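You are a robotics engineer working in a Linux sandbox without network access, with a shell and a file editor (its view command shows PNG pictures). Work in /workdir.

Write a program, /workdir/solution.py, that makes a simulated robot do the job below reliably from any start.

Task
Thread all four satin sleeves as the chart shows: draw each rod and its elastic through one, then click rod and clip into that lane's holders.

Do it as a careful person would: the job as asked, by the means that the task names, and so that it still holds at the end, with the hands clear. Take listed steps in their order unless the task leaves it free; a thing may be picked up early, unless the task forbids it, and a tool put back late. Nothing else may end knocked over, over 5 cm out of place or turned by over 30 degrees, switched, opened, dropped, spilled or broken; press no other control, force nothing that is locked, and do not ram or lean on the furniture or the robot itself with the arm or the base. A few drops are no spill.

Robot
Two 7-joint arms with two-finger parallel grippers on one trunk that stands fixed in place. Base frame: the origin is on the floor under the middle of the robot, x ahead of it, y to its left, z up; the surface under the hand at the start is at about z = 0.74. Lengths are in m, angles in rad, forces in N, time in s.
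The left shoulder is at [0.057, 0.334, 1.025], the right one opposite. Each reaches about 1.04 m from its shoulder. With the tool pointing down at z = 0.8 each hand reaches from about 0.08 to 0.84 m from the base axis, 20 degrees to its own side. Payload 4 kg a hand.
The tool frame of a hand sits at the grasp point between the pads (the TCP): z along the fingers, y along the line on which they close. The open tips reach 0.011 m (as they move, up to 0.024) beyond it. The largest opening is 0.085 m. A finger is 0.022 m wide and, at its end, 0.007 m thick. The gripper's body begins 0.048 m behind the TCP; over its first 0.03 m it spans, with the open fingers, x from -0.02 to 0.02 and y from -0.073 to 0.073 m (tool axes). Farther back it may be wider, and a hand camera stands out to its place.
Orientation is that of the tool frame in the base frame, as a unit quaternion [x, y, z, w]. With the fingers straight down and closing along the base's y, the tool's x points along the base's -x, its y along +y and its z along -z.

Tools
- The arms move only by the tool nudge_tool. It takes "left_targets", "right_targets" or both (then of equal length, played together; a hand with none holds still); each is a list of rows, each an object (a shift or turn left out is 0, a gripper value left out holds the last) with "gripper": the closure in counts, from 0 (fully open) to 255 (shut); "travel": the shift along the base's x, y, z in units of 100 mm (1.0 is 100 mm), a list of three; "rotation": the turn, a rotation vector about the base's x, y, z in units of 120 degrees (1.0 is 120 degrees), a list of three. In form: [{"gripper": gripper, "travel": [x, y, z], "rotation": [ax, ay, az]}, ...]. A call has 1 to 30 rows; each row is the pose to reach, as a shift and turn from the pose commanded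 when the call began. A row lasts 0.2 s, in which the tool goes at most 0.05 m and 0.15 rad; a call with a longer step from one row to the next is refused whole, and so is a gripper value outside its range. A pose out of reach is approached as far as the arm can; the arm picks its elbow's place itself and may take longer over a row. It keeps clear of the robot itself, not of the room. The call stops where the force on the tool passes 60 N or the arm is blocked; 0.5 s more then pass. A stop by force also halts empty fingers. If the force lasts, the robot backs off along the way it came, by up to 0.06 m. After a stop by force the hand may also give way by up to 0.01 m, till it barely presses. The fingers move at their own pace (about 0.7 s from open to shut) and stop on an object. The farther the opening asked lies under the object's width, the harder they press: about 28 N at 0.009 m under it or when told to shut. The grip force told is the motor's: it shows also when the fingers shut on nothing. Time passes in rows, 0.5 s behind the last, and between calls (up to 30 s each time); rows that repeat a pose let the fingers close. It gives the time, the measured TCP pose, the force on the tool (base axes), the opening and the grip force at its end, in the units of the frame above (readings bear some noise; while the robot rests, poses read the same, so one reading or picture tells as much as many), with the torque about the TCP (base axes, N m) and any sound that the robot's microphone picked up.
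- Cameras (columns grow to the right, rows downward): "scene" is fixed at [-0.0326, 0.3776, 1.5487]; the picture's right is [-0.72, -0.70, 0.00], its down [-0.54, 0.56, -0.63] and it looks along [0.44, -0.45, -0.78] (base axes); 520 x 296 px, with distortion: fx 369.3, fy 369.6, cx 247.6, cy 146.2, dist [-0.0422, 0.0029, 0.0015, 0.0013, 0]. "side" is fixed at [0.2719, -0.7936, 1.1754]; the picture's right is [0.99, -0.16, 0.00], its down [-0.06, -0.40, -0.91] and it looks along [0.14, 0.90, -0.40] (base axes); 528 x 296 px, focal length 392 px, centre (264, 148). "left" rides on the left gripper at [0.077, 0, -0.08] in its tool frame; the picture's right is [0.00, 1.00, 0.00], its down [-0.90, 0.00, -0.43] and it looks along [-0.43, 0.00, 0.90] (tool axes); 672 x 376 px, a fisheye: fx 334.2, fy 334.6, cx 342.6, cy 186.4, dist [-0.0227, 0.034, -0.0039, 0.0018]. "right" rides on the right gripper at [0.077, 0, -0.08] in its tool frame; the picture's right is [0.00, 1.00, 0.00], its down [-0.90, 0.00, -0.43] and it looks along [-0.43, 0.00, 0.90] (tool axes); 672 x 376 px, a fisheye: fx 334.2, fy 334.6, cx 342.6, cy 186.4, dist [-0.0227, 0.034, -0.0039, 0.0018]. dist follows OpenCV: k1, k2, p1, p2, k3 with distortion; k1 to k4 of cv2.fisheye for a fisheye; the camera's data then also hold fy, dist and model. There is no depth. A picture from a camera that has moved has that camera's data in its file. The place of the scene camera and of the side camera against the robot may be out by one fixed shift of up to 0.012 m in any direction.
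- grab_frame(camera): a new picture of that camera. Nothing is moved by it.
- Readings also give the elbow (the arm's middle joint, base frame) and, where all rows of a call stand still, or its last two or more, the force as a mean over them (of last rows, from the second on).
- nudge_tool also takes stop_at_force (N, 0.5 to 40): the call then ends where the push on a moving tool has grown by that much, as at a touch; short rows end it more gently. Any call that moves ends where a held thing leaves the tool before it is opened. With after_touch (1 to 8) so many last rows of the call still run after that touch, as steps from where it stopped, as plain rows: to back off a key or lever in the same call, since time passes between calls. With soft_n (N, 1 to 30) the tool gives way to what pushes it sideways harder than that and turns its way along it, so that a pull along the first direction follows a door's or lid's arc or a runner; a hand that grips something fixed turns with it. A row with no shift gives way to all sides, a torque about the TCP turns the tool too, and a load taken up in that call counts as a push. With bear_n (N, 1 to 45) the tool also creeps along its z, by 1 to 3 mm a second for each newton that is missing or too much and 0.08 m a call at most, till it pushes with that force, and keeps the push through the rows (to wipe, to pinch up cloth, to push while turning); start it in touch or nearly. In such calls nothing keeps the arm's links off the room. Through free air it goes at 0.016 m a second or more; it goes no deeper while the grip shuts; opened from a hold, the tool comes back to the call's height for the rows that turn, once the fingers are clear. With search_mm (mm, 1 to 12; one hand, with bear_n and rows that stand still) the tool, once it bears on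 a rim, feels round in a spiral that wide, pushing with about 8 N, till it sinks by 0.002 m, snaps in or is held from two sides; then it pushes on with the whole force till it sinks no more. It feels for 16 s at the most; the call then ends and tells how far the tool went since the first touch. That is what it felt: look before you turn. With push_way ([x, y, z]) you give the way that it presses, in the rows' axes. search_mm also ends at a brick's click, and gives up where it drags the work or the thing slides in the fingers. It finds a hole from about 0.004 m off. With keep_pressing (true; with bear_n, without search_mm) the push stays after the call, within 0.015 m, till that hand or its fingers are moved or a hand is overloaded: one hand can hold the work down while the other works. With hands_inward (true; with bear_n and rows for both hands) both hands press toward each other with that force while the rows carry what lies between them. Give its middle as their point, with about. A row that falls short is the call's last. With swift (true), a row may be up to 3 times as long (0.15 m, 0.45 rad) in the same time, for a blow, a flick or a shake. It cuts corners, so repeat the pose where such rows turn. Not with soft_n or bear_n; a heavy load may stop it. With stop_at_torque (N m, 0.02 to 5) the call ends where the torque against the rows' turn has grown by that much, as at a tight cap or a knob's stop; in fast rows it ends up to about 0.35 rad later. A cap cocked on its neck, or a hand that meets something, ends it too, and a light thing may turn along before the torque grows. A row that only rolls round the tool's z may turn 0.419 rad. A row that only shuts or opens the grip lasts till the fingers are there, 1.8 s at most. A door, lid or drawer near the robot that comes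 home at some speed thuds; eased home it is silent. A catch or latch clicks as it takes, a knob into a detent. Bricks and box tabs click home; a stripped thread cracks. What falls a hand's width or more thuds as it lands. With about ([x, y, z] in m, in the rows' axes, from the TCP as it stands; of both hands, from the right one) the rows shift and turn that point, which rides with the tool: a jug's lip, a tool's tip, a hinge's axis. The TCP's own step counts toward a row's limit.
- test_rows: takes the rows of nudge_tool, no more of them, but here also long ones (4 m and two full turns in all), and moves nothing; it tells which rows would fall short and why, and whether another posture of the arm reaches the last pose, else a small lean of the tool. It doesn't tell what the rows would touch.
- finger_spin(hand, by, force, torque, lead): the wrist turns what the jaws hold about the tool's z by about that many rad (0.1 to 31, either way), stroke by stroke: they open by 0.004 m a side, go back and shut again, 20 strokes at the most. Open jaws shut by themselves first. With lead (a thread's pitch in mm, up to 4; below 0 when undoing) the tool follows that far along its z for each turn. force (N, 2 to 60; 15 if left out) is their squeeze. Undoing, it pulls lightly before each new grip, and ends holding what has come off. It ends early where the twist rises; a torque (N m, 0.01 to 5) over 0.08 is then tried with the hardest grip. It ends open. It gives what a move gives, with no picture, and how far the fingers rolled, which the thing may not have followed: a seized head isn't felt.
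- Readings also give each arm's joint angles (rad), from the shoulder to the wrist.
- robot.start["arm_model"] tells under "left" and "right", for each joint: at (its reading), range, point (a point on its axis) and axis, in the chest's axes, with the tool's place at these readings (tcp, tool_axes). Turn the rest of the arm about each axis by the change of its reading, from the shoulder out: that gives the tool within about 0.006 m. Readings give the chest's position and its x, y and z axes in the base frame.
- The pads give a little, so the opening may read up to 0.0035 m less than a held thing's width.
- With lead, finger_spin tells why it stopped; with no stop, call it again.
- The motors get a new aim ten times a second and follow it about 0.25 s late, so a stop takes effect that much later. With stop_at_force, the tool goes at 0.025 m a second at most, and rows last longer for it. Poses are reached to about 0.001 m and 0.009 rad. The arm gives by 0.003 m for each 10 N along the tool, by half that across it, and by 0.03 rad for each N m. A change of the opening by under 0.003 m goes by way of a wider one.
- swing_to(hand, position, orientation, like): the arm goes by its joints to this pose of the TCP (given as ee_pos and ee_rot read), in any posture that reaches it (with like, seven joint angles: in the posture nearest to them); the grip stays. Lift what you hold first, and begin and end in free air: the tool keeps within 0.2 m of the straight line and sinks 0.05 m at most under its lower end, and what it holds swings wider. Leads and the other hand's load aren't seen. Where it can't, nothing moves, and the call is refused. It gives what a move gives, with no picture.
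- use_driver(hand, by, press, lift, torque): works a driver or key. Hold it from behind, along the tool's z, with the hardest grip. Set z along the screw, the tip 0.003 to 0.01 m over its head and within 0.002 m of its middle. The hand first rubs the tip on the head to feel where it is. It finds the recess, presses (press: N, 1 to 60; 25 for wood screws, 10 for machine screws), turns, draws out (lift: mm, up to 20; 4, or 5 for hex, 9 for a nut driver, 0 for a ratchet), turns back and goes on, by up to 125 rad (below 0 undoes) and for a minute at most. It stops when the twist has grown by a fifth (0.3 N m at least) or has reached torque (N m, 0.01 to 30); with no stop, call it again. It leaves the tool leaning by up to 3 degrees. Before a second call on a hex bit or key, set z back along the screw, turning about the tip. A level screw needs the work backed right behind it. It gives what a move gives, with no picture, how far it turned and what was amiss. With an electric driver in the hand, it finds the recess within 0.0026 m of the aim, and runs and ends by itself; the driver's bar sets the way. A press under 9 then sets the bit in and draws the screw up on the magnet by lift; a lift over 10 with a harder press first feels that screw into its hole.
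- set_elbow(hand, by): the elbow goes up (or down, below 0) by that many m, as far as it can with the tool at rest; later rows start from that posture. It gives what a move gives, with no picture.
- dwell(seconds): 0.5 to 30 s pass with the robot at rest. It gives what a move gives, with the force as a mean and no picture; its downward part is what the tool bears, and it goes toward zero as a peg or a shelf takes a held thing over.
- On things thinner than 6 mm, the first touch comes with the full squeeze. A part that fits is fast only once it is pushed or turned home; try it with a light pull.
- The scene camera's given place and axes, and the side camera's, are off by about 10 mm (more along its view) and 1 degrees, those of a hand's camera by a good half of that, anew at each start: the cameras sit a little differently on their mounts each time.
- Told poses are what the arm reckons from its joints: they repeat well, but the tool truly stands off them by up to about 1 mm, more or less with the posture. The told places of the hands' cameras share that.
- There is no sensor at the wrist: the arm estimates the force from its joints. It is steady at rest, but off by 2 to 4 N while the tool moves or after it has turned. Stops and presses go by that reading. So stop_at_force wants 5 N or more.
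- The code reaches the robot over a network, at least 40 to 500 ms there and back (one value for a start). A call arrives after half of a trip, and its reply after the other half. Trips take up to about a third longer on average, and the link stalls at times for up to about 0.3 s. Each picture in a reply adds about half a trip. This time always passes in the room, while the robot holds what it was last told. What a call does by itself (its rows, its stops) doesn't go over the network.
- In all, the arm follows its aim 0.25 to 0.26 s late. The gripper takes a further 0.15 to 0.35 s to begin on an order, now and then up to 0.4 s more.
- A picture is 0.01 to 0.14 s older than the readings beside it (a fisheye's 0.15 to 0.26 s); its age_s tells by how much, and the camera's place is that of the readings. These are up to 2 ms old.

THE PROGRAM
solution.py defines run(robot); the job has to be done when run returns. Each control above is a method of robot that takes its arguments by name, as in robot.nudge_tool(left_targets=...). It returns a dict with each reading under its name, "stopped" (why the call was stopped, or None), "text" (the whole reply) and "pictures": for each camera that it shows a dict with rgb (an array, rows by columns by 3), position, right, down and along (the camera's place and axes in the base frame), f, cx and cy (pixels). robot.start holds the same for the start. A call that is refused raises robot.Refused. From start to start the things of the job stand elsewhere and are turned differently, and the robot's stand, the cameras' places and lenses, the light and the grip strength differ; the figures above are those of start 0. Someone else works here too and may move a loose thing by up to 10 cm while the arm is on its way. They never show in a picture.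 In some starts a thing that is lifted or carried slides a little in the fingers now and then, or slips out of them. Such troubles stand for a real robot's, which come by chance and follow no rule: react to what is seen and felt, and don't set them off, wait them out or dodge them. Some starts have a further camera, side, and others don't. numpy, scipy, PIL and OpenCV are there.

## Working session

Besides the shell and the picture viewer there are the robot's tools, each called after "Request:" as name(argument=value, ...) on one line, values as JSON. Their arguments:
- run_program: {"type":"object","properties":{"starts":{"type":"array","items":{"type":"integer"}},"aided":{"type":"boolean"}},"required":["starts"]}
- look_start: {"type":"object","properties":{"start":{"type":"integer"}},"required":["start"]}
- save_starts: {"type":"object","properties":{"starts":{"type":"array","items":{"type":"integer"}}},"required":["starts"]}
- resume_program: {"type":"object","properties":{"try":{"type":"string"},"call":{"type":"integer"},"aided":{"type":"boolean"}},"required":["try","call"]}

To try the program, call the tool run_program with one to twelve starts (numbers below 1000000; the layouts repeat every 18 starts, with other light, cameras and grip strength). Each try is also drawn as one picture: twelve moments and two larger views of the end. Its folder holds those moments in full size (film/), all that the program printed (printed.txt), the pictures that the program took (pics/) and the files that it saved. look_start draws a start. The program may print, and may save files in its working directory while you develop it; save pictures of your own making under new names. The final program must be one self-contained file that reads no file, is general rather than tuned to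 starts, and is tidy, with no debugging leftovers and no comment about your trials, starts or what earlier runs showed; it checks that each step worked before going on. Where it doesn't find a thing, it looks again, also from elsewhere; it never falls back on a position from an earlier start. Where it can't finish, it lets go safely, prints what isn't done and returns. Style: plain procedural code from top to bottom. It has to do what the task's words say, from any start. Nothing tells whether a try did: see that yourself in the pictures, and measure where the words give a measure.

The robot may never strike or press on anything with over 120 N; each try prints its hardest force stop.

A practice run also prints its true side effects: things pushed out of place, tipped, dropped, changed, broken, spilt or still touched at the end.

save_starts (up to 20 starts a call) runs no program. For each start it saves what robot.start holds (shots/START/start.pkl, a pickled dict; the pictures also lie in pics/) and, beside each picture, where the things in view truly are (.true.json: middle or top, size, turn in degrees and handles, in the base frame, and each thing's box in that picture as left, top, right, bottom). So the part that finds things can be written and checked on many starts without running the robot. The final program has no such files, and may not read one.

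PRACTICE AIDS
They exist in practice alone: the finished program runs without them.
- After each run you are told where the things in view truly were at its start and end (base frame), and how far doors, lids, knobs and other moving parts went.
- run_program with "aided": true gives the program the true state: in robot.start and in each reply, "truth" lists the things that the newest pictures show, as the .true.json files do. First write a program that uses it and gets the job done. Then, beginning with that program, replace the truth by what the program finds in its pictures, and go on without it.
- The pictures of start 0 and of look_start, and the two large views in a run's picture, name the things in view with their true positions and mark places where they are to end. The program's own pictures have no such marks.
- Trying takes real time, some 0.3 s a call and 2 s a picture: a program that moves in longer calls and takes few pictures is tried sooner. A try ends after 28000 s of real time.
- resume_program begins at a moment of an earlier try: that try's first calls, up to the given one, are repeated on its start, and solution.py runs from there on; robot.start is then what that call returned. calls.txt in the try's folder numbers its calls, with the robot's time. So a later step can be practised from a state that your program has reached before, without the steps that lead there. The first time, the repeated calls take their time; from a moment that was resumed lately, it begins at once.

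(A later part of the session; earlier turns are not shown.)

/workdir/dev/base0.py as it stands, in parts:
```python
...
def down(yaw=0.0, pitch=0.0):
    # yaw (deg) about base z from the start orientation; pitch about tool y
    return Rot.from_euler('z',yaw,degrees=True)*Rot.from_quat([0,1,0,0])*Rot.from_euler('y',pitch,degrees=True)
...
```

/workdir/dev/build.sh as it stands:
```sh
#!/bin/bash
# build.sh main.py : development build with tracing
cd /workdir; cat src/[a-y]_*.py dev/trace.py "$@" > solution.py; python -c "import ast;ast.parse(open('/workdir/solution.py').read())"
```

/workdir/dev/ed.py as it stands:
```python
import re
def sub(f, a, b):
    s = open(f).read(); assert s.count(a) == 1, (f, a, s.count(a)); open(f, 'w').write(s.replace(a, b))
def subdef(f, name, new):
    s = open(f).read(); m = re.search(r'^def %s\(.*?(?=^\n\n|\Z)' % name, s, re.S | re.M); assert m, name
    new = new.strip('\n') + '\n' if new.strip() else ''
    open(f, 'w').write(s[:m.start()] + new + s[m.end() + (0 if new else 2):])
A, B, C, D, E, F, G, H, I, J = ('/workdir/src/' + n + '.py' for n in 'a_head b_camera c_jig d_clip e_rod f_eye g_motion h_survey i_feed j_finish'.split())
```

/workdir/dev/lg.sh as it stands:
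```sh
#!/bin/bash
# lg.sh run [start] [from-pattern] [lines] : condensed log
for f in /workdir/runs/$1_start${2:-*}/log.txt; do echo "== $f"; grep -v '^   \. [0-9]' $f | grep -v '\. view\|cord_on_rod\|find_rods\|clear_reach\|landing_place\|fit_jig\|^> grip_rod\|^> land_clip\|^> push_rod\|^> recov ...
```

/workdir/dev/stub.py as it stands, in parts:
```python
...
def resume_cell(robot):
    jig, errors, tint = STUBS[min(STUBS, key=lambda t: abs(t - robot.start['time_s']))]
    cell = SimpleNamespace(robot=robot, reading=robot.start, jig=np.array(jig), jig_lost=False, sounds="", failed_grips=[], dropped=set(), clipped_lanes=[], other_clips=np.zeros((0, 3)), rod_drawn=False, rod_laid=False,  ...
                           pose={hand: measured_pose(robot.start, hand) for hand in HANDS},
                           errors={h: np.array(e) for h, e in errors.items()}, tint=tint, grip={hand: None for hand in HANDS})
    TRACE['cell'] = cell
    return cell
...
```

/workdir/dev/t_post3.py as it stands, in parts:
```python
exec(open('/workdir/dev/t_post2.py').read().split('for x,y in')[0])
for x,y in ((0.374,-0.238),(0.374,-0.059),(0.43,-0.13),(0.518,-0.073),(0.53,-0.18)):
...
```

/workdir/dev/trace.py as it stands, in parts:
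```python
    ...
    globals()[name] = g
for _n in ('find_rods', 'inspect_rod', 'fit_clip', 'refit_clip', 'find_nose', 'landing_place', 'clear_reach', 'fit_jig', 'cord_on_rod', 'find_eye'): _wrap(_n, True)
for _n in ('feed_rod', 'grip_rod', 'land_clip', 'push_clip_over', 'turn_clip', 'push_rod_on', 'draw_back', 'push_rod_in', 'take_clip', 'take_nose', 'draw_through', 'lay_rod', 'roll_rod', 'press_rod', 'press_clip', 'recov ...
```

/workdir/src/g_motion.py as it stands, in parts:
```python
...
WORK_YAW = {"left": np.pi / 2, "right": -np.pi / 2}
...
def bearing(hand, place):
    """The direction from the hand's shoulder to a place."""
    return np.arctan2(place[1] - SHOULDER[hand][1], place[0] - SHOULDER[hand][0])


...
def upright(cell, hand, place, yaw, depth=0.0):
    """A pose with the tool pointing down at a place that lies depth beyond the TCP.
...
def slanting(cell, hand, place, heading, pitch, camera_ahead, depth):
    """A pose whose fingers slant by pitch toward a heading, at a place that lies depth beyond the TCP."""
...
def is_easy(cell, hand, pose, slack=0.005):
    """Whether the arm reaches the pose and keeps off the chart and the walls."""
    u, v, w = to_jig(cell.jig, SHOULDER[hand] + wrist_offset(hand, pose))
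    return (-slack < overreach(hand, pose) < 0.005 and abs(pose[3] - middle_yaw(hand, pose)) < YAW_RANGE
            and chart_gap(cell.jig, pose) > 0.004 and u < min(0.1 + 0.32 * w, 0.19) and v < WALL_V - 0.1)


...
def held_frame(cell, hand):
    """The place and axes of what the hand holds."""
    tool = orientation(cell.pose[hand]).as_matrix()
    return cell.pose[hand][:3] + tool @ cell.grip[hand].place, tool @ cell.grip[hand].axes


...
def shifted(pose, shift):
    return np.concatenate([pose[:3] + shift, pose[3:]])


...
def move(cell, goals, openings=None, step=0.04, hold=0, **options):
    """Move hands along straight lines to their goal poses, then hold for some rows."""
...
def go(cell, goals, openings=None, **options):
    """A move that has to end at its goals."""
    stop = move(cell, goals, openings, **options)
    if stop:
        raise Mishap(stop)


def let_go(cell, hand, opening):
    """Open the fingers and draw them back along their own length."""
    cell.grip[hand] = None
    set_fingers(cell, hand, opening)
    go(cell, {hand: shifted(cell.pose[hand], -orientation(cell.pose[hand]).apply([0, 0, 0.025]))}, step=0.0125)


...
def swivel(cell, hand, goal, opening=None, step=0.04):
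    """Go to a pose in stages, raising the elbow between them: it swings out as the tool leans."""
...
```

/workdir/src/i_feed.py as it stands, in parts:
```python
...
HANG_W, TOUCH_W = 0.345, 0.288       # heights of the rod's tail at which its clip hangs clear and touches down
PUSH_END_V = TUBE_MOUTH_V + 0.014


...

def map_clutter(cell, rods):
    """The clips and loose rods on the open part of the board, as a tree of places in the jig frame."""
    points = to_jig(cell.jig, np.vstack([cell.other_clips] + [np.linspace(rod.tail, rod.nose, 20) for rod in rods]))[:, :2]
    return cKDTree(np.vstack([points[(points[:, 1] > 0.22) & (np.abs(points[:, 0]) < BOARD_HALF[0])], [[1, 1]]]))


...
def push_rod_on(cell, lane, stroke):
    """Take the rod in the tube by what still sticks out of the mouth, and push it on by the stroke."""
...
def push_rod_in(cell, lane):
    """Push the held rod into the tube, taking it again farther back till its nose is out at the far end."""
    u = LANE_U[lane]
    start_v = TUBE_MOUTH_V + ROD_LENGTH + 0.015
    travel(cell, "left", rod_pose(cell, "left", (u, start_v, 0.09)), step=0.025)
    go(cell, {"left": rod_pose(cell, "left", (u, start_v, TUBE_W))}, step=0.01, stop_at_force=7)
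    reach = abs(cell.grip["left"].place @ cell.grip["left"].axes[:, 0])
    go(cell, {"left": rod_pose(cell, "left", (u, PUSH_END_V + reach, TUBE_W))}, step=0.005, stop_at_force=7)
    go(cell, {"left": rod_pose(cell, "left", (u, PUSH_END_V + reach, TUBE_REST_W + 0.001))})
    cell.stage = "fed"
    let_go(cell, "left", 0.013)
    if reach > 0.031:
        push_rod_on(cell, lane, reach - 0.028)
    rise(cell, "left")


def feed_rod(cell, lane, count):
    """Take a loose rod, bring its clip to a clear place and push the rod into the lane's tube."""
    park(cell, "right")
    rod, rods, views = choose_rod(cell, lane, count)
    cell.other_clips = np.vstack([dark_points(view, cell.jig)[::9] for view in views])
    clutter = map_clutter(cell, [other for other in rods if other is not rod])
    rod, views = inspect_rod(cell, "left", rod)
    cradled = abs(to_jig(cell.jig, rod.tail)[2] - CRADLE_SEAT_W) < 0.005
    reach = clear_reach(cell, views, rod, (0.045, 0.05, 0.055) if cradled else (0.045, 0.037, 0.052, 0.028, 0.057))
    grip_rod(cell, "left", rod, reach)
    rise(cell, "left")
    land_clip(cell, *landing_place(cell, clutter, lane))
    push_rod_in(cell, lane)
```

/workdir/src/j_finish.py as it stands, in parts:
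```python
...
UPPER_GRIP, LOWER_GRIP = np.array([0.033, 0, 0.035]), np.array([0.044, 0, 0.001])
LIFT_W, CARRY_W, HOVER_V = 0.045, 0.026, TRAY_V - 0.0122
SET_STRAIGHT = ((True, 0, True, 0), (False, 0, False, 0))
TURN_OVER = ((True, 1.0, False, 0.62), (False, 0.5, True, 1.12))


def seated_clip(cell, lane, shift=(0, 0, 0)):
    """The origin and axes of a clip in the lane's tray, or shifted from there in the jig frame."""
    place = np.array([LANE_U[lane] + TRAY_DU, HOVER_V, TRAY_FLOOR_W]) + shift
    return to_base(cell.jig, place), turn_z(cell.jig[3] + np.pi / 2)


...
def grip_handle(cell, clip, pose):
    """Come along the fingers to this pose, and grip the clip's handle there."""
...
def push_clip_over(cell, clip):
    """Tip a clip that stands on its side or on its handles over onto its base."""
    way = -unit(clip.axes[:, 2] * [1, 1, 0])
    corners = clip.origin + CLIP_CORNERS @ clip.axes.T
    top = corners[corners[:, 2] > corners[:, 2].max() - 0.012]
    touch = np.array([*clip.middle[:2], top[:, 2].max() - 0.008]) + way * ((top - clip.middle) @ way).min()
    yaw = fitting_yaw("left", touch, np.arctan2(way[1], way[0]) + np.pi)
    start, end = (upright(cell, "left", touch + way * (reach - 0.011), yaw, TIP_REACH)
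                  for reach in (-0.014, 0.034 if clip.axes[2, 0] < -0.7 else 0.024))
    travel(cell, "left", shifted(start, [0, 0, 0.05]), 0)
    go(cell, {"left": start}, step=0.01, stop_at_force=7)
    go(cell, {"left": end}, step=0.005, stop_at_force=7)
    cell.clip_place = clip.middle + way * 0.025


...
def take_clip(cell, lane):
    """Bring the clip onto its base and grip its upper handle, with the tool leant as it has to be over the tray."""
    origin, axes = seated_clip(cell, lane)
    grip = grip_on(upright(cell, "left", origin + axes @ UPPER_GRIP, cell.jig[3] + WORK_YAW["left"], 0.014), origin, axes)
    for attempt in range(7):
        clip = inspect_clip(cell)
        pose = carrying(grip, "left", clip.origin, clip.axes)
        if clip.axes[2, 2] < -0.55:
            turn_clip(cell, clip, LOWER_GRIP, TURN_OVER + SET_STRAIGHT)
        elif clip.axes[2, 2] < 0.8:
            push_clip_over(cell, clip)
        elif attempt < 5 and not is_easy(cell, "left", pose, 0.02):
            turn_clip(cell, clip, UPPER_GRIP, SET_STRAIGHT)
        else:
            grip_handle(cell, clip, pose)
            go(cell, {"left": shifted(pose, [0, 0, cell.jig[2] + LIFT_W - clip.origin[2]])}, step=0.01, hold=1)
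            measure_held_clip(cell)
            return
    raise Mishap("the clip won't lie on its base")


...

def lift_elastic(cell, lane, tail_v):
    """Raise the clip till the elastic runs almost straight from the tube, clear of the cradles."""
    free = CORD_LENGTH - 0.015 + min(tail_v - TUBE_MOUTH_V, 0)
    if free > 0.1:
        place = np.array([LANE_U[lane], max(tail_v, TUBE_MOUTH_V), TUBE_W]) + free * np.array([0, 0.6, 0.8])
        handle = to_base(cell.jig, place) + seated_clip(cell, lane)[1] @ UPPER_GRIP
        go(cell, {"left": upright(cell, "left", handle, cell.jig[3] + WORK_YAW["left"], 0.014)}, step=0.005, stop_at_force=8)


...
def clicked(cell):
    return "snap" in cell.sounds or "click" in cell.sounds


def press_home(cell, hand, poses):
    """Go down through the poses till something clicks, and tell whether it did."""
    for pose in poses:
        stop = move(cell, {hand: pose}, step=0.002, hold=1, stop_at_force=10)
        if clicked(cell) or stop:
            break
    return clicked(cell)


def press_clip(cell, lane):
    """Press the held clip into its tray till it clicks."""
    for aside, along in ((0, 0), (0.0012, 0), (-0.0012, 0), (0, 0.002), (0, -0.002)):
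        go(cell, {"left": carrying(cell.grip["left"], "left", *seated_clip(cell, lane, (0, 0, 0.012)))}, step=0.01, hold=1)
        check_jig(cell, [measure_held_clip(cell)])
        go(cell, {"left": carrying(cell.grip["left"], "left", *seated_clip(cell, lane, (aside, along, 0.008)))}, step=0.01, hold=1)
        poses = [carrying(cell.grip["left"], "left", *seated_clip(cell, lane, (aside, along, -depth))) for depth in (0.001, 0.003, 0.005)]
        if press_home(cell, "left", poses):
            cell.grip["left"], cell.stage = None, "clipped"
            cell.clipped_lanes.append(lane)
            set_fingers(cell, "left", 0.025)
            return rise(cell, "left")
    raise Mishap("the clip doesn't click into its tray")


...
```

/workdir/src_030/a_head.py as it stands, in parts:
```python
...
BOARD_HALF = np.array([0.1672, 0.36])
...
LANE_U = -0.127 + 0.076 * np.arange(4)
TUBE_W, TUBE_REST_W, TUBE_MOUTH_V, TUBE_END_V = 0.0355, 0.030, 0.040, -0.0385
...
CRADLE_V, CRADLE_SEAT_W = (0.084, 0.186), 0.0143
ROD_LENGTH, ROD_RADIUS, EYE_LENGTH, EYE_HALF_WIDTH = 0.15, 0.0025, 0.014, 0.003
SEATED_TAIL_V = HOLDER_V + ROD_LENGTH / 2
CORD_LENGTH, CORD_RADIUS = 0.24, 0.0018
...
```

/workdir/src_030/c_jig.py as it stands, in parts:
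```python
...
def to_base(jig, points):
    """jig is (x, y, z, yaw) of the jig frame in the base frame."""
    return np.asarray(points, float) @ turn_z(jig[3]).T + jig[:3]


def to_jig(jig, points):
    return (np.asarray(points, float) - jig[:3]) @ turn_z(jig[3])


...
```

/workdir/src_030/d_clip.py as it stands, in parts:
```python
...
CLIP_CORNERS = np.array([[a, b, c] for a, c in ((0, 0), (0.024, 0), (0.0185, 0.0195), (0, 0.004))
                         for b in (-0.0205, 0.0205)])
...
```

```bash
cd /workdir; python - <<'E'
import sys; sys.path.insert(0,'/workdir/dev')
from ed import *
sub(J,'''SET_STRAIGHT = ((True, 0, True, 0), (False, 0, False, 0))
TURN_OVER = ((True, 1.0, False, 0.62), (False, 0.5, True, 1.12))
''','')
subdef(J,'turn_clip','''
def free_elastic(cell, lane):
    """Where the elastic leaves the tube or the rod, in the jig frame, and how long it is from there to the clip."""
    tail_v = FED_TAIL_V if cell.grip["right"] is None else to_jig(cell.jig, held_frame(cell, "right")[0])[1]
    return np.array([LANE_U[lane], max(tail_v, TUBE_MOUTH_V), TUBE_W]), CORD_LENGTH + min(tail_v - TUBE_MOUTH_V, 0)


def turning_place(cell, lane, near):
    """A clear place over the board, within the elastic's length, at which the clip can be set down."""
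    anchor, length = free_elastic(cell, lane)
    places = np.stack(np.meshgrid(np.arange(-0.1, 0.1, 0.005), np.arange(0.13, 0.29, 0.005), [0.09]), -1).reshape(-1, 3)
    room = cKDTree(np.vstack([cell.other_clips, cell.other_rods, to_base(cell.jig, CRADLES)])[:, :2]).query(to_base(cell.jig, places)[:, :2])[0]
    too_far = np.linalg.norm((places - anchor)[:, :2], axis=1) + 0.05 - length
    too_near = 0.34 - cell.jig[0] - places[:, 0]
    costs = 3 * np.maximum(too_far, 0) + np.maximum(too_near, 0) - np.minimum(room, 0.055)
    return to_base(cell.jig, places[np.argmin(costs + 0.1 * np.linalg.norm(to_base(cell.jig, places) - near, axis=1))])


def turn_clip(cell, lane, clip):
    """Take the clip by its raised handle and set it down the right way.

    An overturned clip is turned past its mouth, so that it sinks onto its base; the wrist then lies on the side away
    from the wall. Where the hand has no room to slant, the clip is only set with its mouth toward the tubes.
    """
    overturned = clip.axes[2, 2] < 0
    handle = clip.origin + clip.axes @ (LOWER_GRIP if overturned else UPPER_GRIP)
    heading = np.arctan2(-clip.axes[1, 0], -clip.axes[0, 0])
    for pitch, camera_ahead in ((0.5 if overturned else 0, False), (0, True), (0, False)):
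        pose = slanting(cell, "left", handle, heading, pitch, camera_ahead, 0.014)
        if is_easy(cell, "left", pose):
            break
    grip_handle(cell, clip, pose)
    place = turning_place(cell, lane, handle)
    if pitch:
        above = slanting(cell, "left", place, bearing("left", place) + 1.75, 1.12, True, 0.014)
    else:
        above = slanting(cell, "left", place, cell.jig[3] - np.pi / 2, 0, camera_ahead, 0.014)
    go(cell, {"left": shifted(pose, [0, 0, place[2] - handle[2]])}, step=0.015)
    swivel(cell, "left", above, step=0.015)
    origin, axes = held_frame(cell, "left")
    drop = (origin + CLIP_CORNERS @ axes.T)[:, 2].min() - cell.jig[2] - 0.002
    move(cell, {"left": shifted(above, [0, 0, -drop])}, step=0.006, stop_at_force=6)
    cell.clip_place = held_frame(cell, "left")[0]
    let_go(cell, "left", 0.035)
''')
sub(J,'''        if clip.axes[2, 2] < -0.55:
            turn_clip(cell, clip, LOWER_GRIP, TURN_OVER + SET_STRAIGHT)
        elif clip.axes[2, 2] < 0.8:
            push_clip_over(cell, clip)
        elif attempt < 5 and not is_easy(cell, "left", pose, 0.02):
            turn_clip(cell, clip, UPPER_GRIP, SET_STRAIGHT)
''','''        if -0.55 < clip.axes[2, 2] < 0.8:
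            push_clip_over(cell, clip)
        elif clip.axes[2, 2] < 0 or (attempt < 5 and not is_easy(cell, "left", pose, 0.02)):
            turn_clip(cell, lane, clip)
''')
subdef(J,'lift_elastic','''
def lift_elastic(cell, lane):
    """Raise the clip till the elastic runs almost straight from the tube, clear of the cradles."""
    anchor, length = free_elastic(cell, lane)
    if length > 0.13:
        place = to_base(cell.jig, anchor + (length - 0.015) * np.array([0, 0.6, 0.8]))
        pose = upright(cell, "left", place + seated_clip(cell, lane)[1] @ UPPER_GRIP, cell.jig[3] + WORK_YAW["left"], 0.014)
        go(cell, {"left": pose}, step=0.005, stop_at_force=8)
''')
sub(J,'lift_elastic(cell, lane, tail_v)','lift_elastic(cell, lane)')
sub(J,'''    go(cell, {"left": end}, step=0.005, stop_at_force=7)
    cell.clip_place''','''    move(cell, {"left": end}, step=0.005, stop_at_force=9)
    cell.clip_place''')
sub(J,'if clicked(cell) or stop:','if clicked(cell) or stop or cell.reading[hand + "_ft_force"][2] > 12:')
sub(J,'for depth in (0.001, 0.003, 0.005)]','for depth in np.arange(0.001, 0.01, 0.002)]')
sub(A,'ROD_LENGTH, ROD_RADIUS, EYE','CRADLES = np.array([(u + side, v, 0) for u in LANE_U for side in (-0.009, 0.009) for v in CRADLE_V])\nROD_LENGTH, ROD_RADIUS, EYE')
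sub(I,'PUSH_END_V = TUBE_MOUTH_V + 0.014\n','PUSH_END_V = TUBE_MOUTH_V + 0.014    # how near to the tube the fingers come\nFED_TAIL_V = PUSH_END_V + 0.028\n')
sub(I,'''    if reach > 0.031:
        push_rod_on(cell, lane, reach - 0.028)''','''    if PUSH_END_V + reach > FED_TAIL_V + 0.003:
        push_rod_on(cell, lane, PUSH_END_V + reach - FED_TAIL_V)''')
subdef(I,'map_clutter','')
subdef(I,'landing_place','''
def landing_place(cell, lane):
    """A place on the open part of the board where the clip can be set down and tipped toward the tubes."""
    points = to_jig(cell.jig, np.vstack([cell.other_clips, cell.other_rods]))[:, :2]
    clutter = cKDTree(np.vstack([points[(points[:, 1] > 0.22) & (np.abs(points[:, 0]) < BOARD_HALF[0])], [[1, 1]]]))

    def room(place):
        track = np.stack([np.full(8, place[0]), place[1] + np.linspace(-0.06, 0.015, 8)], 1)
        return min(clutter.query(track)[0].min(), 0.07) - 0.05 * abs(place[0] - LANE_U[lane]) - 0.3 * abs(place[1] - 0.32)

    return max(itertools.product(np.arange(0.09, max(-0.095, 0.3 - cell.jig[0]), -0.01), (0.29, 0.305, 0.32)), key=room)
''')
sub(I,'''    clutter = map_clutter(cell, [other for other in rods if other is not rod])
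''','''    cell.other_rods = np.reshape([np.linspace(other.tail, other.nose, 20) for other in rods if other is not rod], (-1, 3))
''')
sub(I,'landing_place(cell, clutter, lane))','landing_place(cell, lane))')
sub('/workdir/dev/stub.py',"other_clips=np.zeros((0, 3)),","other_clips=np.zeros((0, 3)), other_rods=np.zeros((0, 3)),")
sub('/workdir/dev/trace.py',"'landing_place', ","'landing_place', 'turning_place', ")
E
dev/build.sh
```

```text
(no output)
```

Request:
run_program(starts=[2,4,7,12,13,14,15,16,17], aided=true)

```text
start 2: the program ran to its end; ended at 682 s after 447 calls; force stops 0; side effects: none; picture: runs/033_start2/film.png
truly, at the start (base frame, m): elastic cord middle [0.26, 0.028, 0.755]; stop clip middle [0.3, 0.092, 0.771], turned 179.0 degrees; jig rod middle [0.244, -0.104, 0.766], turned -89.0 degrees; elastic cord middle [0.321, 0.073, 0.753]; stop clip middle [0.268, 0.169, 0.759], turned 4.0 degrees; jig rod middle [0.32, -0.103, 0.766], turned -89.0 degrees; elastic cord middle [0.453, 0.072, 0.753]; stop clip middle [0.541, 0.145, 0.759], turned 144.0 degrees; jig rod middle [0.396, -0.102, 0.766], turned -89.0 degrees; elastic cord middle [0.464, 0.049, 0.755]; stop clip middle [0.441, 0.164, 0.759], turned -119.0 degrees; jig rod middle [0.472, -0.101, 0.766], turned -89.0 degrees; threading chart middle [0.597, -0.23, 0.886], turned -90.0 degrees; threading jig middle [0.374, -0.238, 0.773], turned -89.0 degrees
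truly, at the end (base frame, m): elastic cord middle [0.26, -0.237, 0.773]; stop clip middle [0.283, -0.148, 0.778], turned -90.0 degrees; jig rod middle [0.249, -0.414, 0.771], turned -89.0 degrees; elastic cord middle [0.328, -0.245, 0.771]; stop clip middle [0.359, -0.147, 0.778], turned -90.0 degrees; jig rod middle [0.325, -0.413, 0.771], turned -89.0 degrees; elastic cord middle [0.408, -0.235, 0.771]; stop clip middle [0.435, -0.146, 0.778], turned -90.0 degrees; jig rod middle [0.401, -0.412, 0.771], turned -89.0 degrees; elastic cord middle [0.487, -0.239, 0.772]; stop clip middle [0.511, -0.145, 0.778], turned -90.0 degrees; jig rod middle [0.477, -0.411, 0.771], turned -89.0 degrees; threading jig middle [0.374, -0.238, 0.773], turned -89.0 degrees; threading chart middle [0.597, -0.23, 0.886], turned -90.0 degrees

start 4: the program ran to its end; ended at 905 s after 576 calls; force stops 0; side effects: none; picture: runs/033_start4/film.png
truly, at the start (base frame, m): elastic cord middle [0.279, 0.116, 0.754]; stop clip middle [0.309, 0.146, 0.771], turned 100.0 degrees; jig rod middle [0.293, -0.056, 0.766], turned -90.0 degrees; elastic cord middle [0.404, 0.102, 0.755]; stop clip middle [0.441, 0.2, 0.759], turned -95.0 degrees; jig rod middle [0.369, -0.057, 0.766], turned -90.0 degrees; elastic cord middle [0.411, 0.131, 0.757]; stop clip middle [0.38, 0.196, 0.765], turned 94.0 degrees; jig rod middle [0.445, -0.057, 0.766], turned -90.0 degrees; elastic cord middle [0.553, 0.081, 0.755]; stop clip middle [0.563, 0.171, 0.771], turned -41.0 degrees; jig rod middle [0.521, -0.058, 0.766], turned -90.0 degrees; threading jig middle [0.419, -0.192, 0.773], turned -90.0 degrees; threading chart middle [0.651, -0.177, 0.886], turned -90.0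 degrees
truly, at the end (base frame, m): elastic cord middle [0.302, -0.194, 0.771]; stop clip middle [0.33, -0.101, 0.778], turned -90.0 degrees; jig rod middle [0.29, -0.366, 0.771], turned -91.0 degrees; elastic cord middle [0.379, -0.19, 0.773]; stop clip middle [0.406, -0.101, 0.778], turned -91.0 degrees; jig rod middle [0.366, -0.367, 0.771], turned -91.0 degrees; elastic cord middle [0.453, -0.194, 0.771]; stop clip middle [0.482, -0.102, 0.778], turned -91.0 degrees; jig rod middle [0.442, -0.367, 0.771], turned -91.0 degrees; elastic cord middle [0.529, -0.198, 0.771]; stop clip middle [0.558, -0.103, 0.778], turned -91.0 degrees; jig rod middle [0.518, -0.368, 0.771], turned -91.0 degrees; threading jig middle [0.419, -0.192, 0.773], turned -90.0 degrees; threading chart middle [0.651, -0.177, 0.886], turned -90.0 degrees
white lane: the clip isn't in the hand as it should be
white lane: the fingers didn't close on the clip's handle
white lane: the fingers didn't close on the clip's handle
white lane: the fingers didn't close on the clip's handle

start 7: the program ran to its end; ended at 904 s after 459 calls; force stops 0; side effects: none; picture: runs/033_start7/film.png
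truly, at the start (base frame, m): elastic cord middle [0.252, 0.124, 0.754]; stop clip middle [0.241, 0.245, 0.759], turned -101.0 degrees; jig rod middle [0.247, -0.024, 0.766], turned -91.0 degrees; elastic cord middle [0.359, 0.132, 0.753]; stop clip middle [0.404, 0.207, 0.77], turned 101.0 degrees; jig rod middle [0.323, -0.025, 0.766], turned -91.0 degrees; elastic cord middle [0.458, 0.076, 0.755]; stop clip middle [0.572, 0.099, 0.764], turned -150.0 degrees; jig rod middle [0.399, -0.026, 0.766], turned -91.0 degrees; elastic cord middle [0.521, 0.144, 0.752]; stop clip middle [0.51, 0.205, 0.77], turned 38.0 degrees; jig rod middle [0.475, -0.027, 0.766], turned -91.0 degrees; threading chart middle [0.597, -0.18, 0.886], turned -90.0 degrees; threading jig middle [0.373, -0.161, 0.773], turned -91.0 degrees
truly, at the end (base frame, m): elastic cord middle [0.259, -0.162, 0.772]; stop clip middle [0.284, -0.069, 0.778], turned -91.0 degrees; jig rod middle [0.244, -0.334, 0.771], turned -90.0 degrees; elastic cord middle [0.332, -0.163, 0.771]; stop clip middle [0.36, -0.07, 0.778], turned -90.0 degrees; jig rod middle [0.32, -0.335, 0.771], turned -91.0 degrees; elastic cord middle [0.407, -0.164, 0.772]; stop clip middle [0.437, -0.071, 0.778], turned -91.0 degrees; jig rod middle [0.396, -0.336, 0.771], turned -91.0 degrees; elastic cord middle [0.48, -0.166, 0.771]; stop clip middle [0.513, -0.071, 0.778], turned -92.0 degrees; jig rod middle [0.472, -0.337, 0.771], turned -91.0 degrees; threading jig middle [0.373, -0.161, 0.773], turned -91.0 degrees; threading chart middle [0.597, -0.18, 0.886], turned -90.0 degrees

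start 12: the program ran to its end; ended at 932 s after 563 calls; force stops 0; side effects: none; picture: runs/033_start12/film.png
truly, at the start (base frame, m): elastic cord middle [0.51, 0.095, 0.758]; stop clip middle [0.532, 0.221, 0.762], turned -50.0 degrees; jig rod middle [0.464, 0.091, 0.755], turned 92.0 degrees; elastic cord middle [0.519, 0.124, 0.754]; stop clip middle [0.489, 0.209, 0.759], turned 4.0 degrees; jig rod middle [0.475, -0.041, 0.766], turned -90.0 degrees; elastic cord middle [0.493, 0.113, 0.756]; stop clip middle [0.391, 0.167, 0.771], turned -34.0 degrees; jig rod middle [0.551, -0.042, 0.766], turned -90.0 degrees; elastic cord middle [0.66, 0.077, 0.753]; stop clip middle [0.725, 0.086, 0.761], turned 102.0 degrees; jig rod middle [0.627, -0.042, 0.766], turned -90.0 degrees; threading jig middle [0.525, -0.177, 0.773], turned -90.0 degrees; threading chart middle [0.747, -0.18, 0.886], turned -90.0 degrees
truly, at the end (base frame, m): elastic cord middle [0.48, -0.178, 0.774]; stop clip middle [0.512, -0.086, 0.778], turned -91.0 degrees; jig rod middle [0.473, -0.351, 0.771], turned -90.0 degrees; elastic cord middle [0.402, -0.179, 0.771]; stop clip middle [0.437, -0.086, 0.778], turned -91.0 degrees; jig rod middle [0.397, -0.351, 0.771], turned -90.0 degrees; elastic cord middle [0.56, -0.18, 0.771]; stop clip middle [0.589, -0.086, 0.778], turned -91.0 degrees; jig rod middle [0.549, -0.352, 0.771], turned -90.0 degrees; elastic cord middle [0.64, -0.178, 0.772]; stop clip middle [0.665, -0.087, 0.778], turned -91.0 degrees; jig rod middle [0.625, -0.352, 0.771], turned -90.0 degrees; threading jig middle [0.525, -0.177, 0.773], turned -90.0 degrees; threading chart middle [0.747, -0.18, 0.886], turned -90.0 degrees

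start 13: the program ran to its end; ended at 740 s after 422 calls; force stops 0; side effects: none; picture: runs/033_start13/film.png
truly, at the start (base frame, m): elastic cord middle [0.274, 0.224, 0.752]; stop clip middle [0.267, 0.304, 0.761], turned 25.0 degrees; jig rod middle [0.25, 0.046, 0.766], turned -90.0 degrees; elastic cord middle [0.339, 0.163, 0.755]; stop clip middle [0.332, 0.232, 0.771], turned -90.0 degrees; jig rod middle [0.326, 0.046, 0.766], turned -90.0 degrees; elastic cord middle [0.493, 0.179, 0.753]; stop clip middle [0.561, 0.21, 0.768], turned -5.0 degrees; jig rod middle [0.402, 0.047, 0.766], turned -90.0 degrees; elastic cord middle [0.461, 0.228, 0.753]; stop clip middle [0.394, 0.322, 0.759], turned -10.0 degrees; jig rod middle [0.478, 0.047, 0.766], turned -90.0 degrees; threading chart middle [0.597, -0.08, 0.886], turned -90.0 degrees; threading jig middle [0.378, -0.089, 0.773], turned -90.0 degrees
truly, at the end (base frame, m): elastic cord middle [0.261, -0.09, 0.771]; stop clip middle [0.288, 0.002, 0.778], turned -90.0 degrees; jig rod middle [0.251, -0.264, 0.771], turned -90.0 degrees; elastic cord middle [0.339, -0.091, 0.772]; stop clip middle [0.364, 0.002, 0.778], turned -90.0 degrees; jig rod middle [0.327, -0.264, 0.771], turned -90.0 degrees; elastic cord middle [0.412, -0.09, 0.771]; stop clip middle [0.441, 0.002, 0.778], turned -91.0 degrees; jig rod middle [0.403, -0.263, 0.771], turned -90.0 degrees; elastic cord middle [0.488, -0.086, 0.772]; stop clip middle [0.517, 0.002, 0.778], turned -90.0 degrees; jig rod middle [0.479, -0.263, 0.771], turned -90.0 degrees; threading jig middle [0.378, -0.089, 0.773], turned -90.0 degrees; threading chart middle [0.597, -0.08, 0.886], turned -90.0 degrees

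start 14: the program ran to its end; ended at 751 s after 402 calls; force stops 0; side effects: none; picture: runs/033_start14/film.png
truly, at the start (base frame, m): elastic cord middle [0.449, 0.319, 0.742]; stop clip middle [0.499, 0.269, 0.759], turned 162.0 degrees; jig rod middle [0.435, 0.471, 0.742], turned 101.0 degrees; elastic cord middle [0.586, 0.257, 0.754]; stop clip middle [0.594, 0.252, 0.765], turned -92.0 degrees; jig rod middle [0.554, 0.413, 0.742], turned 101.0 degrees; elastic cord middle [0.43, 0.135, 0.755]; stop clip middle [0.368, 0.215, 0.771], turned -102.0 degrees; jig rod middle [0.454, 0.005, 0.766], turned -90.0 degrees; elastic cord middle [0.543, 0.122, 0.755]; stop clip middle [0.536, 0.191, 0.771], turned -90.0 degrees; jig rod middle [0.53, 0.005, 0.766], turned -90.0 degrees; threading chart middle [0.652, -0.181, 0.886], turned -90.0 degrees; threading jig middle [0.43, -0.13, 0.773], turned -90.0 degrees
truly, at the end (base frame, m): elastic cord middle [0.449, 0.319, 0.742]; stop clip middle [0.498, 0.269, 0.759], turned 161.0 degrees; jig rod middle [0.435, 0.471, 0.742], turned 101.0 degrees; elastic cord middle [0.373, 0.14, 0.762]; stop clip middle [0.375, 0.215, 0.771], turned 104.0 degrees; jig rod middle [0.378, -0.045, 0.771], turned -90.0 degrees; elastic cord middle [0.467, -0.132, 0.772]; stop clip middle [0.492, -0.039, 0.778], turned -90.0 degrees; jig rod middle [0.454, -0.305, 0.771], turned -90.0 degrees; elastic cord middle [0.543, -0.133, 0.772]; stop clip middle [0.568, -0.039, 0.778], turned -90.0 degrees; jig rod middle [0.53, -0.305, 0.771], turned -90.0 degrees; threading jig middle [0.43, -0.13, 0.773], turned -90.0 degrees; threading chart middle [0.652, -0.181, 0.886], turned -90.0 degrees
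yellow lane: the clip has been moved
yellow lane: the clip has been moved
yellow lane: the clip has been moved
yellow lane: the clip has been moved
yellow lane: the clip has been moved
yellow lane: the clip has been moved
yellow lane: the clip isn't in the hand as it should be
yellow lane: the rod's nose isn't to be seen
not done: yellow lane

start 15: the program ran to its end; ended at 970 s after 609 calls; force stops 0; side effects: none; picture: runs/033_start15/film.png
truly, at the start (base frame, m): elastic cord middle [0.312, 0.088, 0.755]; stop clip middle [0.305, 0.157, 0.771], turned -90.0 degrees; jig rod middle [0.299, -0.028, 0.766], turned -90.0 degrees; elastic cord middle [0.465, 0.073, 0.762]; stop clip middle [0.488, 0.123, 0.773], turned 113.0 degrees; jig rod middle [0.408, 0.071, 0.755], turned 112.0 degrees; elastic cord middle [0.426, 0.147, 0.753]; stop clip middle [0.411, 0.219, 0.759], turned 165.0 degrees; jig rod middle [0.451, -0.028, 0.766], turned -90.0 degrees; elastic cord middle [0.489, 0.128, 0.756]; stop clip middle [0.491, 0.24, 0.759], turned -98.0 degrees; jig rod middle [0.527, -0.028, 0.766], turned -90.0 degrees; threading jig middle [0.426, -0.163, 0.773], turned -90.0 degrees; threading chart middle [0.647, -0.18, 0.886], turned -90.0 degrees
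truly, at the end (base frame, m): elastic cord middle [0.311, -0.166, 0.772]; stop clip middle [0.337, -0.073, 0.778], turned -91.0 degrees; jig rod middle [0.298, -0.338, 0.771], turned -90.0 degrees; elastic cord middle [0.46, -0.165, 0.773]; stop clip middle [0.489, -0.073, 0.778], turned -91.0 degrees; jig rod middle [0.45, -0.338, 0.771], turned -90.0 degrees; elastic cord middle [0.385, -0.162, 0.772]; stop clip middle [0.413, -0.073, 0.778], turned -90.0 degrees; jig rod middle [0.374, -0.338, 0.771], turned -90.0 degrees; elastic cord middle [0.537, -0.167, 0.771]; stop clip middle [0.565, -0.073, 0.778], turned -90.0 degrees; jig rod middle [0.526, -0.338, 0.771], turned -90.0 degrees; threading jig middle [0.426, -0.163, 0.773], turned -90.0 degrees; threading chart middle [0.647, -0.18, 0.886], turned -90.0 degrees

start 16: the program ran to its end; ended at 809 s after 511 calls; force stops 0; side effects: none; picture: runs/033_start16/film.png
truly, at the start (base frame, m): elastic cord middle [0.288, 0.104, 0.755]; stop clip middle [0.271, 0.217, 0.764], turned -130.0 degrees; jig rod middle [0.293, -0.036, 0.766], turned -90.0 degrees; elastic cord middle [0.434, 0.131, 0.754]; stop clip middle [0.531, 0.21, 0.759], turned 163.0 degrees; jig rod middle [0.369, -0.035, 0.766], turned -90.0 degrees; elastic cord middle [0.534, 0.117, 0.754]; stop clip middle [0.609, 0.162, 0.762], turned 68.0 degrees; jig rod middle [0.445, -0.035, 0.766], turned -90.0 degrees; elastic cord middle [0.435, 0.125, 0.757]; stop clip middle [0.366, 0.224, 0.759], turned -124.0 degrees; jig rod middle [0.521, -0.034, 0.766], turned -90.0 degrees; threading chart middle [0.647, -0.18, 0.886], turned -90.0 degrees; threading jig middle [0.421, -0.17, 0.773], turned -90.0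 degrees
truly, at the end (base frame, m): elastic cord middle [0.306, -0.173, 0.772]; stop clip middle [0.331, -0.08, 0.778], turned -91.0 degrees; jig rod middle [0.295, -0.346, 0.771], turned -90.0 degrees; elastic cord middle [0.382, -0.17, 0.772]; stop clip middle [0.407, -0.08, 0.778], turned -89.0 degrees; jig rod middle [0.371, -0.346, 0.771], turned -90.0 degrees; elastic cord middle [0.457, -0.172, 0.771]; stop clip middle [0.483, -0.079, 0.778], turned -89.0 degrees; jig rod middle [0.447, -0.345, 0.771], turned -90.0 degrees; elastic cord middle [0.531, -0.172, 0.771]; stop clip middle [0.559, -0.079, 0.778], turned -90.0 degrees; jig rod middle [0.523, -0.345, 0.771], turned -90.0 degrees; threading jig middle [0.421, -0.17, 0.773], turned -90.0 degrees; threading chart middle [0.647, -0.18, 0.886], turned -90.0 degrees

start 17: the program ran to its end; ended at 877 s after 459 calls; force stops 0; side effects: none; picture: runs/033_start17/film.png
truly, at the start (base frame, m): elastic cord middle [0.267, 0.265, 0.752]; stop clip middle [0.268, 0.34, 0.761], turned 58.0 degrees; jig rod middle [0.246, 0.075, 0.766], turned -90.0 degrees; elastic cord middle [0.341, 0.194, 0.755]; stop clip middle [0.349, 0.288, 0.771], turned -86.0 degrees; jig rod middle [0.322, 0.076, 0.766], turned -90.0 degrees; elastic cord middle [0.474, 0.172, 0.754]; stop clip middle [0.576, 0.208, 0.759], turned -112.0 degrees; jig rod middle [0.398, 0.076, 0.766], turned -90.0 degrees; elastic cord middle [0.441, 0.227, 0.755]; stop clip middle [0.467, 0.334, 0.763], turned -141.0 degrees; jig rod middle [0.474, 0.076, 0.766], turned -90.0 degrees; threading chart middle [0.597, -0.08, 0.886], turned -90.0 degrees; threading jig middle [0.374, -0.059, 0.773], turned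 -90.0 degrees
truly, at the end (base frame, m): elastic cord middle [0.256, -0.058, 0.772]; stop clip middle [0.284, 0.031, 0.778], turned -91.0 degrees; jig rod middle [0.247, -0.235, 0.771], turned -89.0 degrees; elastic cord middle [0.334, -0.062, 0.772]; stop clip middle [0.36, 0.031, 0.778], turned -90.0 degrees; jig rod middle [0.323, -0.234, 0.771], turned -89.0 degrees; elastic cord middle [0.406, -0.068, 0.77]; stop clip middle [0.436, 0.032, 0.778], turned -90.0 degrees; jig rod middle [0.399, -0.234, 0.771], turned -89.0 degrees; elastic cord middle [0.484, -0.062, 0.771]; stop clip middle [0.512, 0.032, 0.778], turned -90.0 degrees; jig rod middle [0.475, -0.234, 0.771], turned -89.0 degrees; threading jig middle [0.374, -0.059, 0.773], turned -90.0 degrees; threading chart middle [0.597, -0.08, 0.886], turned -90.0 degrees
```

```bash
cd /workdir; W=130 dev/lg.sh 033 14 'feed_rod 1' 60; W=130 dev/lg.sh 033 4 . 36; grep -c ' e 0\.[56]' runs/033_start*/log.txt; grep -h ' e 0\.5[5-9]\| e 0\.6' runs/033_start*/log.txt | cut -c1-110
```

```text
== /workdir/runs/033_start14/log.txt
> feed_rod 1 2
  = inspect_rod [rod [142.8, 469.7, -8.9]>[112.9, 616.6, -13.3] 0.70 0.83 err [4.5, 0.5, -1.2] yaw 0.3, []]
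> take_clip 1
  = fit_clip clip [-43.1, 305.1, 46.9] yaw -102 tilt 109 sc 0.81 0.06 err [-0.1, 1.1, -1.7] true -101.0 108
> push_clip_over
  = fit_clip clip [-47.9, 340.7, 47.4] yaw -70 tilt 109 sc 0.82 0.08 err [-0.2, 0.1, -1.1] true -69.0 108
> push_clip_over
  = fit_clip clip [-48.6, 340.1, 46.9] yaw -74 tilt 109 sc 0.66 0.06 err [0.5, 0.4, -1.5] true -69.0 108
> push_clip_over
  = fit_clip clip [-48.7, 339.4, 46.2] yaw -73 tilt 108 sc 0.69 0.11 err [0.2, 0.4, -2.1] true -69.0 108
> push_clip_over
  = fit_clip clip [-46.0, 328.9, 46.9] yaw -75 tilt 109 sc 0.67 0.01 err [0.5, 0.6, -1.5] true -69.0 108
> push_clip_over
  = fit_clip clip [-61.3, 370.6, 0.6] yaw 104 tilt 0 sc 0.64 0.50 err [0.2, -0.4, 0.8] true 104.0 0
  = refit_clip clip [-60.6, 375.1, 7.5] yaw 103 tilt 23 sc 0.20 0.51 err [2.1, -1.1, -3.4] true 104.0 0
PRINT yellow lane: the clip has been moved
> take_clip 1
  = fit_clip clip [-61.1, 370.5, 1.3] yaw 104 tilt 0 sc 0.61 0.47 err [0.1, -0.4, 1.7] true 104.0 0
  = refit_clip clip [-60.7, 374.3, 7.1] yaw 103 tilt 17 sc 0.21 0.51 err [1.8, -1.0, -0.7] true 104.0 0
PRINT yellow lane: the clip has been moved
> take_clip 1
  = fit_clip clip [-60.6, 370.6, -0.1] yaw 104 tilt 1 sc 0.61 0.46 err [0.6, -0.3, 0.3] true 104.0 0
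  = refit_clip clip [-59.0, 367.8, -1.5] yaw 104 tilt 1 sc 0.10 0.56 err [2.5, -2.8, -0.8] true 104.0 0
PRINT yellow lane: the clip has been moved
> take_clip 1
  = fit_clip clip [-61.2, 370.3, 1.9] yaw 104 tilt 0 sc 0.60 0.46 err [0.1, -0.7, 2.1] true 104.0 0
  = refit_clip clip [-60.7, 374.3, 6.5] yaw 102 tilt 20 sc 0.19 0.49 err [1.9, -1.4, -2.9] true 104.0 0
PRINT yellow lane: the clip has been moved
> take_clip 1
  = fit_clip clip [-61.1, 370.1, 1.5] yaw 104 tilt 0 sc 0.62 0.45 err [0.2, -0.9, 1.8] true 104.0 0
  = refit_clip clip [-60.1, 372.3, 5.7] yaw 104 tilt 1 sc 0.12 0.55 err [1.4, 1.6, 6.3] true 104.0 0
PRINT yellow lane: the clip has been moved
> take_clip 1
  = fit_clip clip [-61.0, 370.0, 1.3] yaw 104 tilt 0 sc 0.62 0.49 err [0.2, -0.9, 1.6] true 104.0 0
  = refit_clip clip [-59.2, 369.3, 0.4] yaw 104 tilt 0 sc 0.07 0.60 err [2.2, -1.4, 0.9] true 104.0 0
PRINT yellow lane: the clip has been moved
> take_clip 1
  = fit_clip clip [-61.0, 370.1, 1.1] yaw 104 tilt 1 sc 0.60 0.46 err [0.1, -0.9, 1.4] true 104.0 0
  = refit_clip clip [-61.1, 375.8, 10.4] yaw 103 tilt 24 sc 0.24 0.52 err [1.7, -0.5, -1.0] true 104.0 0
  = refit_clip clip [-59.0, 369.8, 43.9] yaw 108 tilt 3 sc 0.46 0.20 err [2.8, 0.0, 1.4] true 105.0 1
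PRINT yellow lane: the clip isn't in the hand as it should be
> take_nose 1
  = find_nose None
PRINT yellow lane: the rod's nose isn't to be seen
PRINT not done: yellow lane
== /workdir/runs/033_start4/log.txt
> feed_rod 3 4
  = inspect_rod [rod [100.1, 210.5, 13.2]>[100.9, 60.5, 13.1] 0.70 0.60 err [0.7, 0.1, -0.8] yaw -0.6, []]
> take_clip 3
  = fit_clip clip [96.0, 193.8, 30.2] yaw -8 tilt 99 sc 0.55 0.33 err [0.7, -0.7, 0.3] true -8.0 98
> push_clip_over
  = fit_clip clip [94.1, 191.8, 13.2] yaw -3 tilt 26 sc 0.66 0.79 err [0.4, -0.5, -0.4] true -3.0 27
  = refit_clip clip [93.6, 189.7, 13.2] yaw -3 tilt 26 sc 0.66 0.74 err [-0.1, -2.6, -0.6] true -3.0 27
  = refit_clip clip [93.3, 188.6, 41.3] yaw -5 tilt 26 sc 0.83 0.48 err [0.2, -2.8, -3.5] true -3.0 26
> take_nose 3
  = find_nose rod [103.4, 82.5, 30.0]>[100.4, -67.5, 30.0] 1.32 0.00 err [1.6, 2.4, 0.0] yaw -0.9
> draw_through 3
> press_clip 3
  = refit_clip clip [141.6, 66.3, 20.7] yaw -88 tilt 3 sc 0.63 0.69 err [1.2, 2.2, -2.2] true -88.0 3
  = refit_clip clip [140.3, 65.0, 16.4] yaw -90 tilt 0 sc 0.61 0.64 err [2.1, 2.0, -4.0] true -90.0 1
  = refit_clip clip [138.8, 65.0, 19.6] yaw -90 tilt 0 sc 0.64 0.66 err [2.0, 1.9, -2.9] true -91.0 1
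  = refit_clip clip [153.8, 70.5, 12.1] yaw -69 tilt 18 sc 0.28 0.30 err [10.4, 5.0, -11.8] true -45.0 60
PRINT white lane: the clip isn't in the hand as it should be
> take_clip 3
  = fit_clip clip [126.8, 74.9, 7.3] yaw -102 tilt 12 sc 0.73 0.97 err [1.9, 2.4, -2.1] true -101.0 13
> turn_clip 3
  = refit_clip clip [127.5, 71.0, 9.8] yaw -102 tilt 12 sc 0.50 0.77 err [2.7, -1.1, -0.3] true -101.0 13
PRINT white lane: the fingers didn't close on the clip's handle
> take_clip 3
  = fit_clip clip [124.0, 70.8, 8.1] yaw -104 tilt 13 sc 0.73 0.95 err [2.0, 1.7, -2.1] true -103.0 13
> turn_clip 3
  = refit_clip clip [125.3, 66.5, 8.6] yaw -103 tilt 13 sc 0.54 0.78 err [3.3, -1.8, -2.6] true -103.0 13
PRINT white lane: the fingers didn't close on the clip's handle
> take_clip 3
  = fit_clip clip [118.5, 71.8, 10.3] yaw -112 tilt 13 sc 0.64 0.99 err [1.3, 0.6, -1.2] true -112.0 13
> turn_clip 3
  = refit_clip clip [119.3, 69.2, 11.5] yaw -112 tilt 13 sc 0.45 0.93 err [2.3, -1.4, -0.9] true -112.0 13
PRINT white lane: the fingers didn't close on the clip's handle
> take_clip 3
  = fit_clip clip [113.0, 78.4, 14.4] yaw -125 tilt 18 sc 0.43 0.74 err [2.1, 0.7, -0.8] true -124.0 20
> turn_clip 3
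  = refit_clip clip [114.0, 75.5, 14.1] yaw -124 tilt 20 sc 0.48 0.96 err [2.8, -1.6, -1.8] true -124.0 20
runs/033_start12/log.txt:2
runs/033_start13/log.txt:0
runs/033_start14/log.txt:0
runs/033_start15/log.txt:1
runs/033_start16/log.txt:1
runs/033_start17/log.txt:0
runs/033_start2/log.txt:9
runs/033_start4/log.txt:2
runs/033_start7/log.txt:3
```

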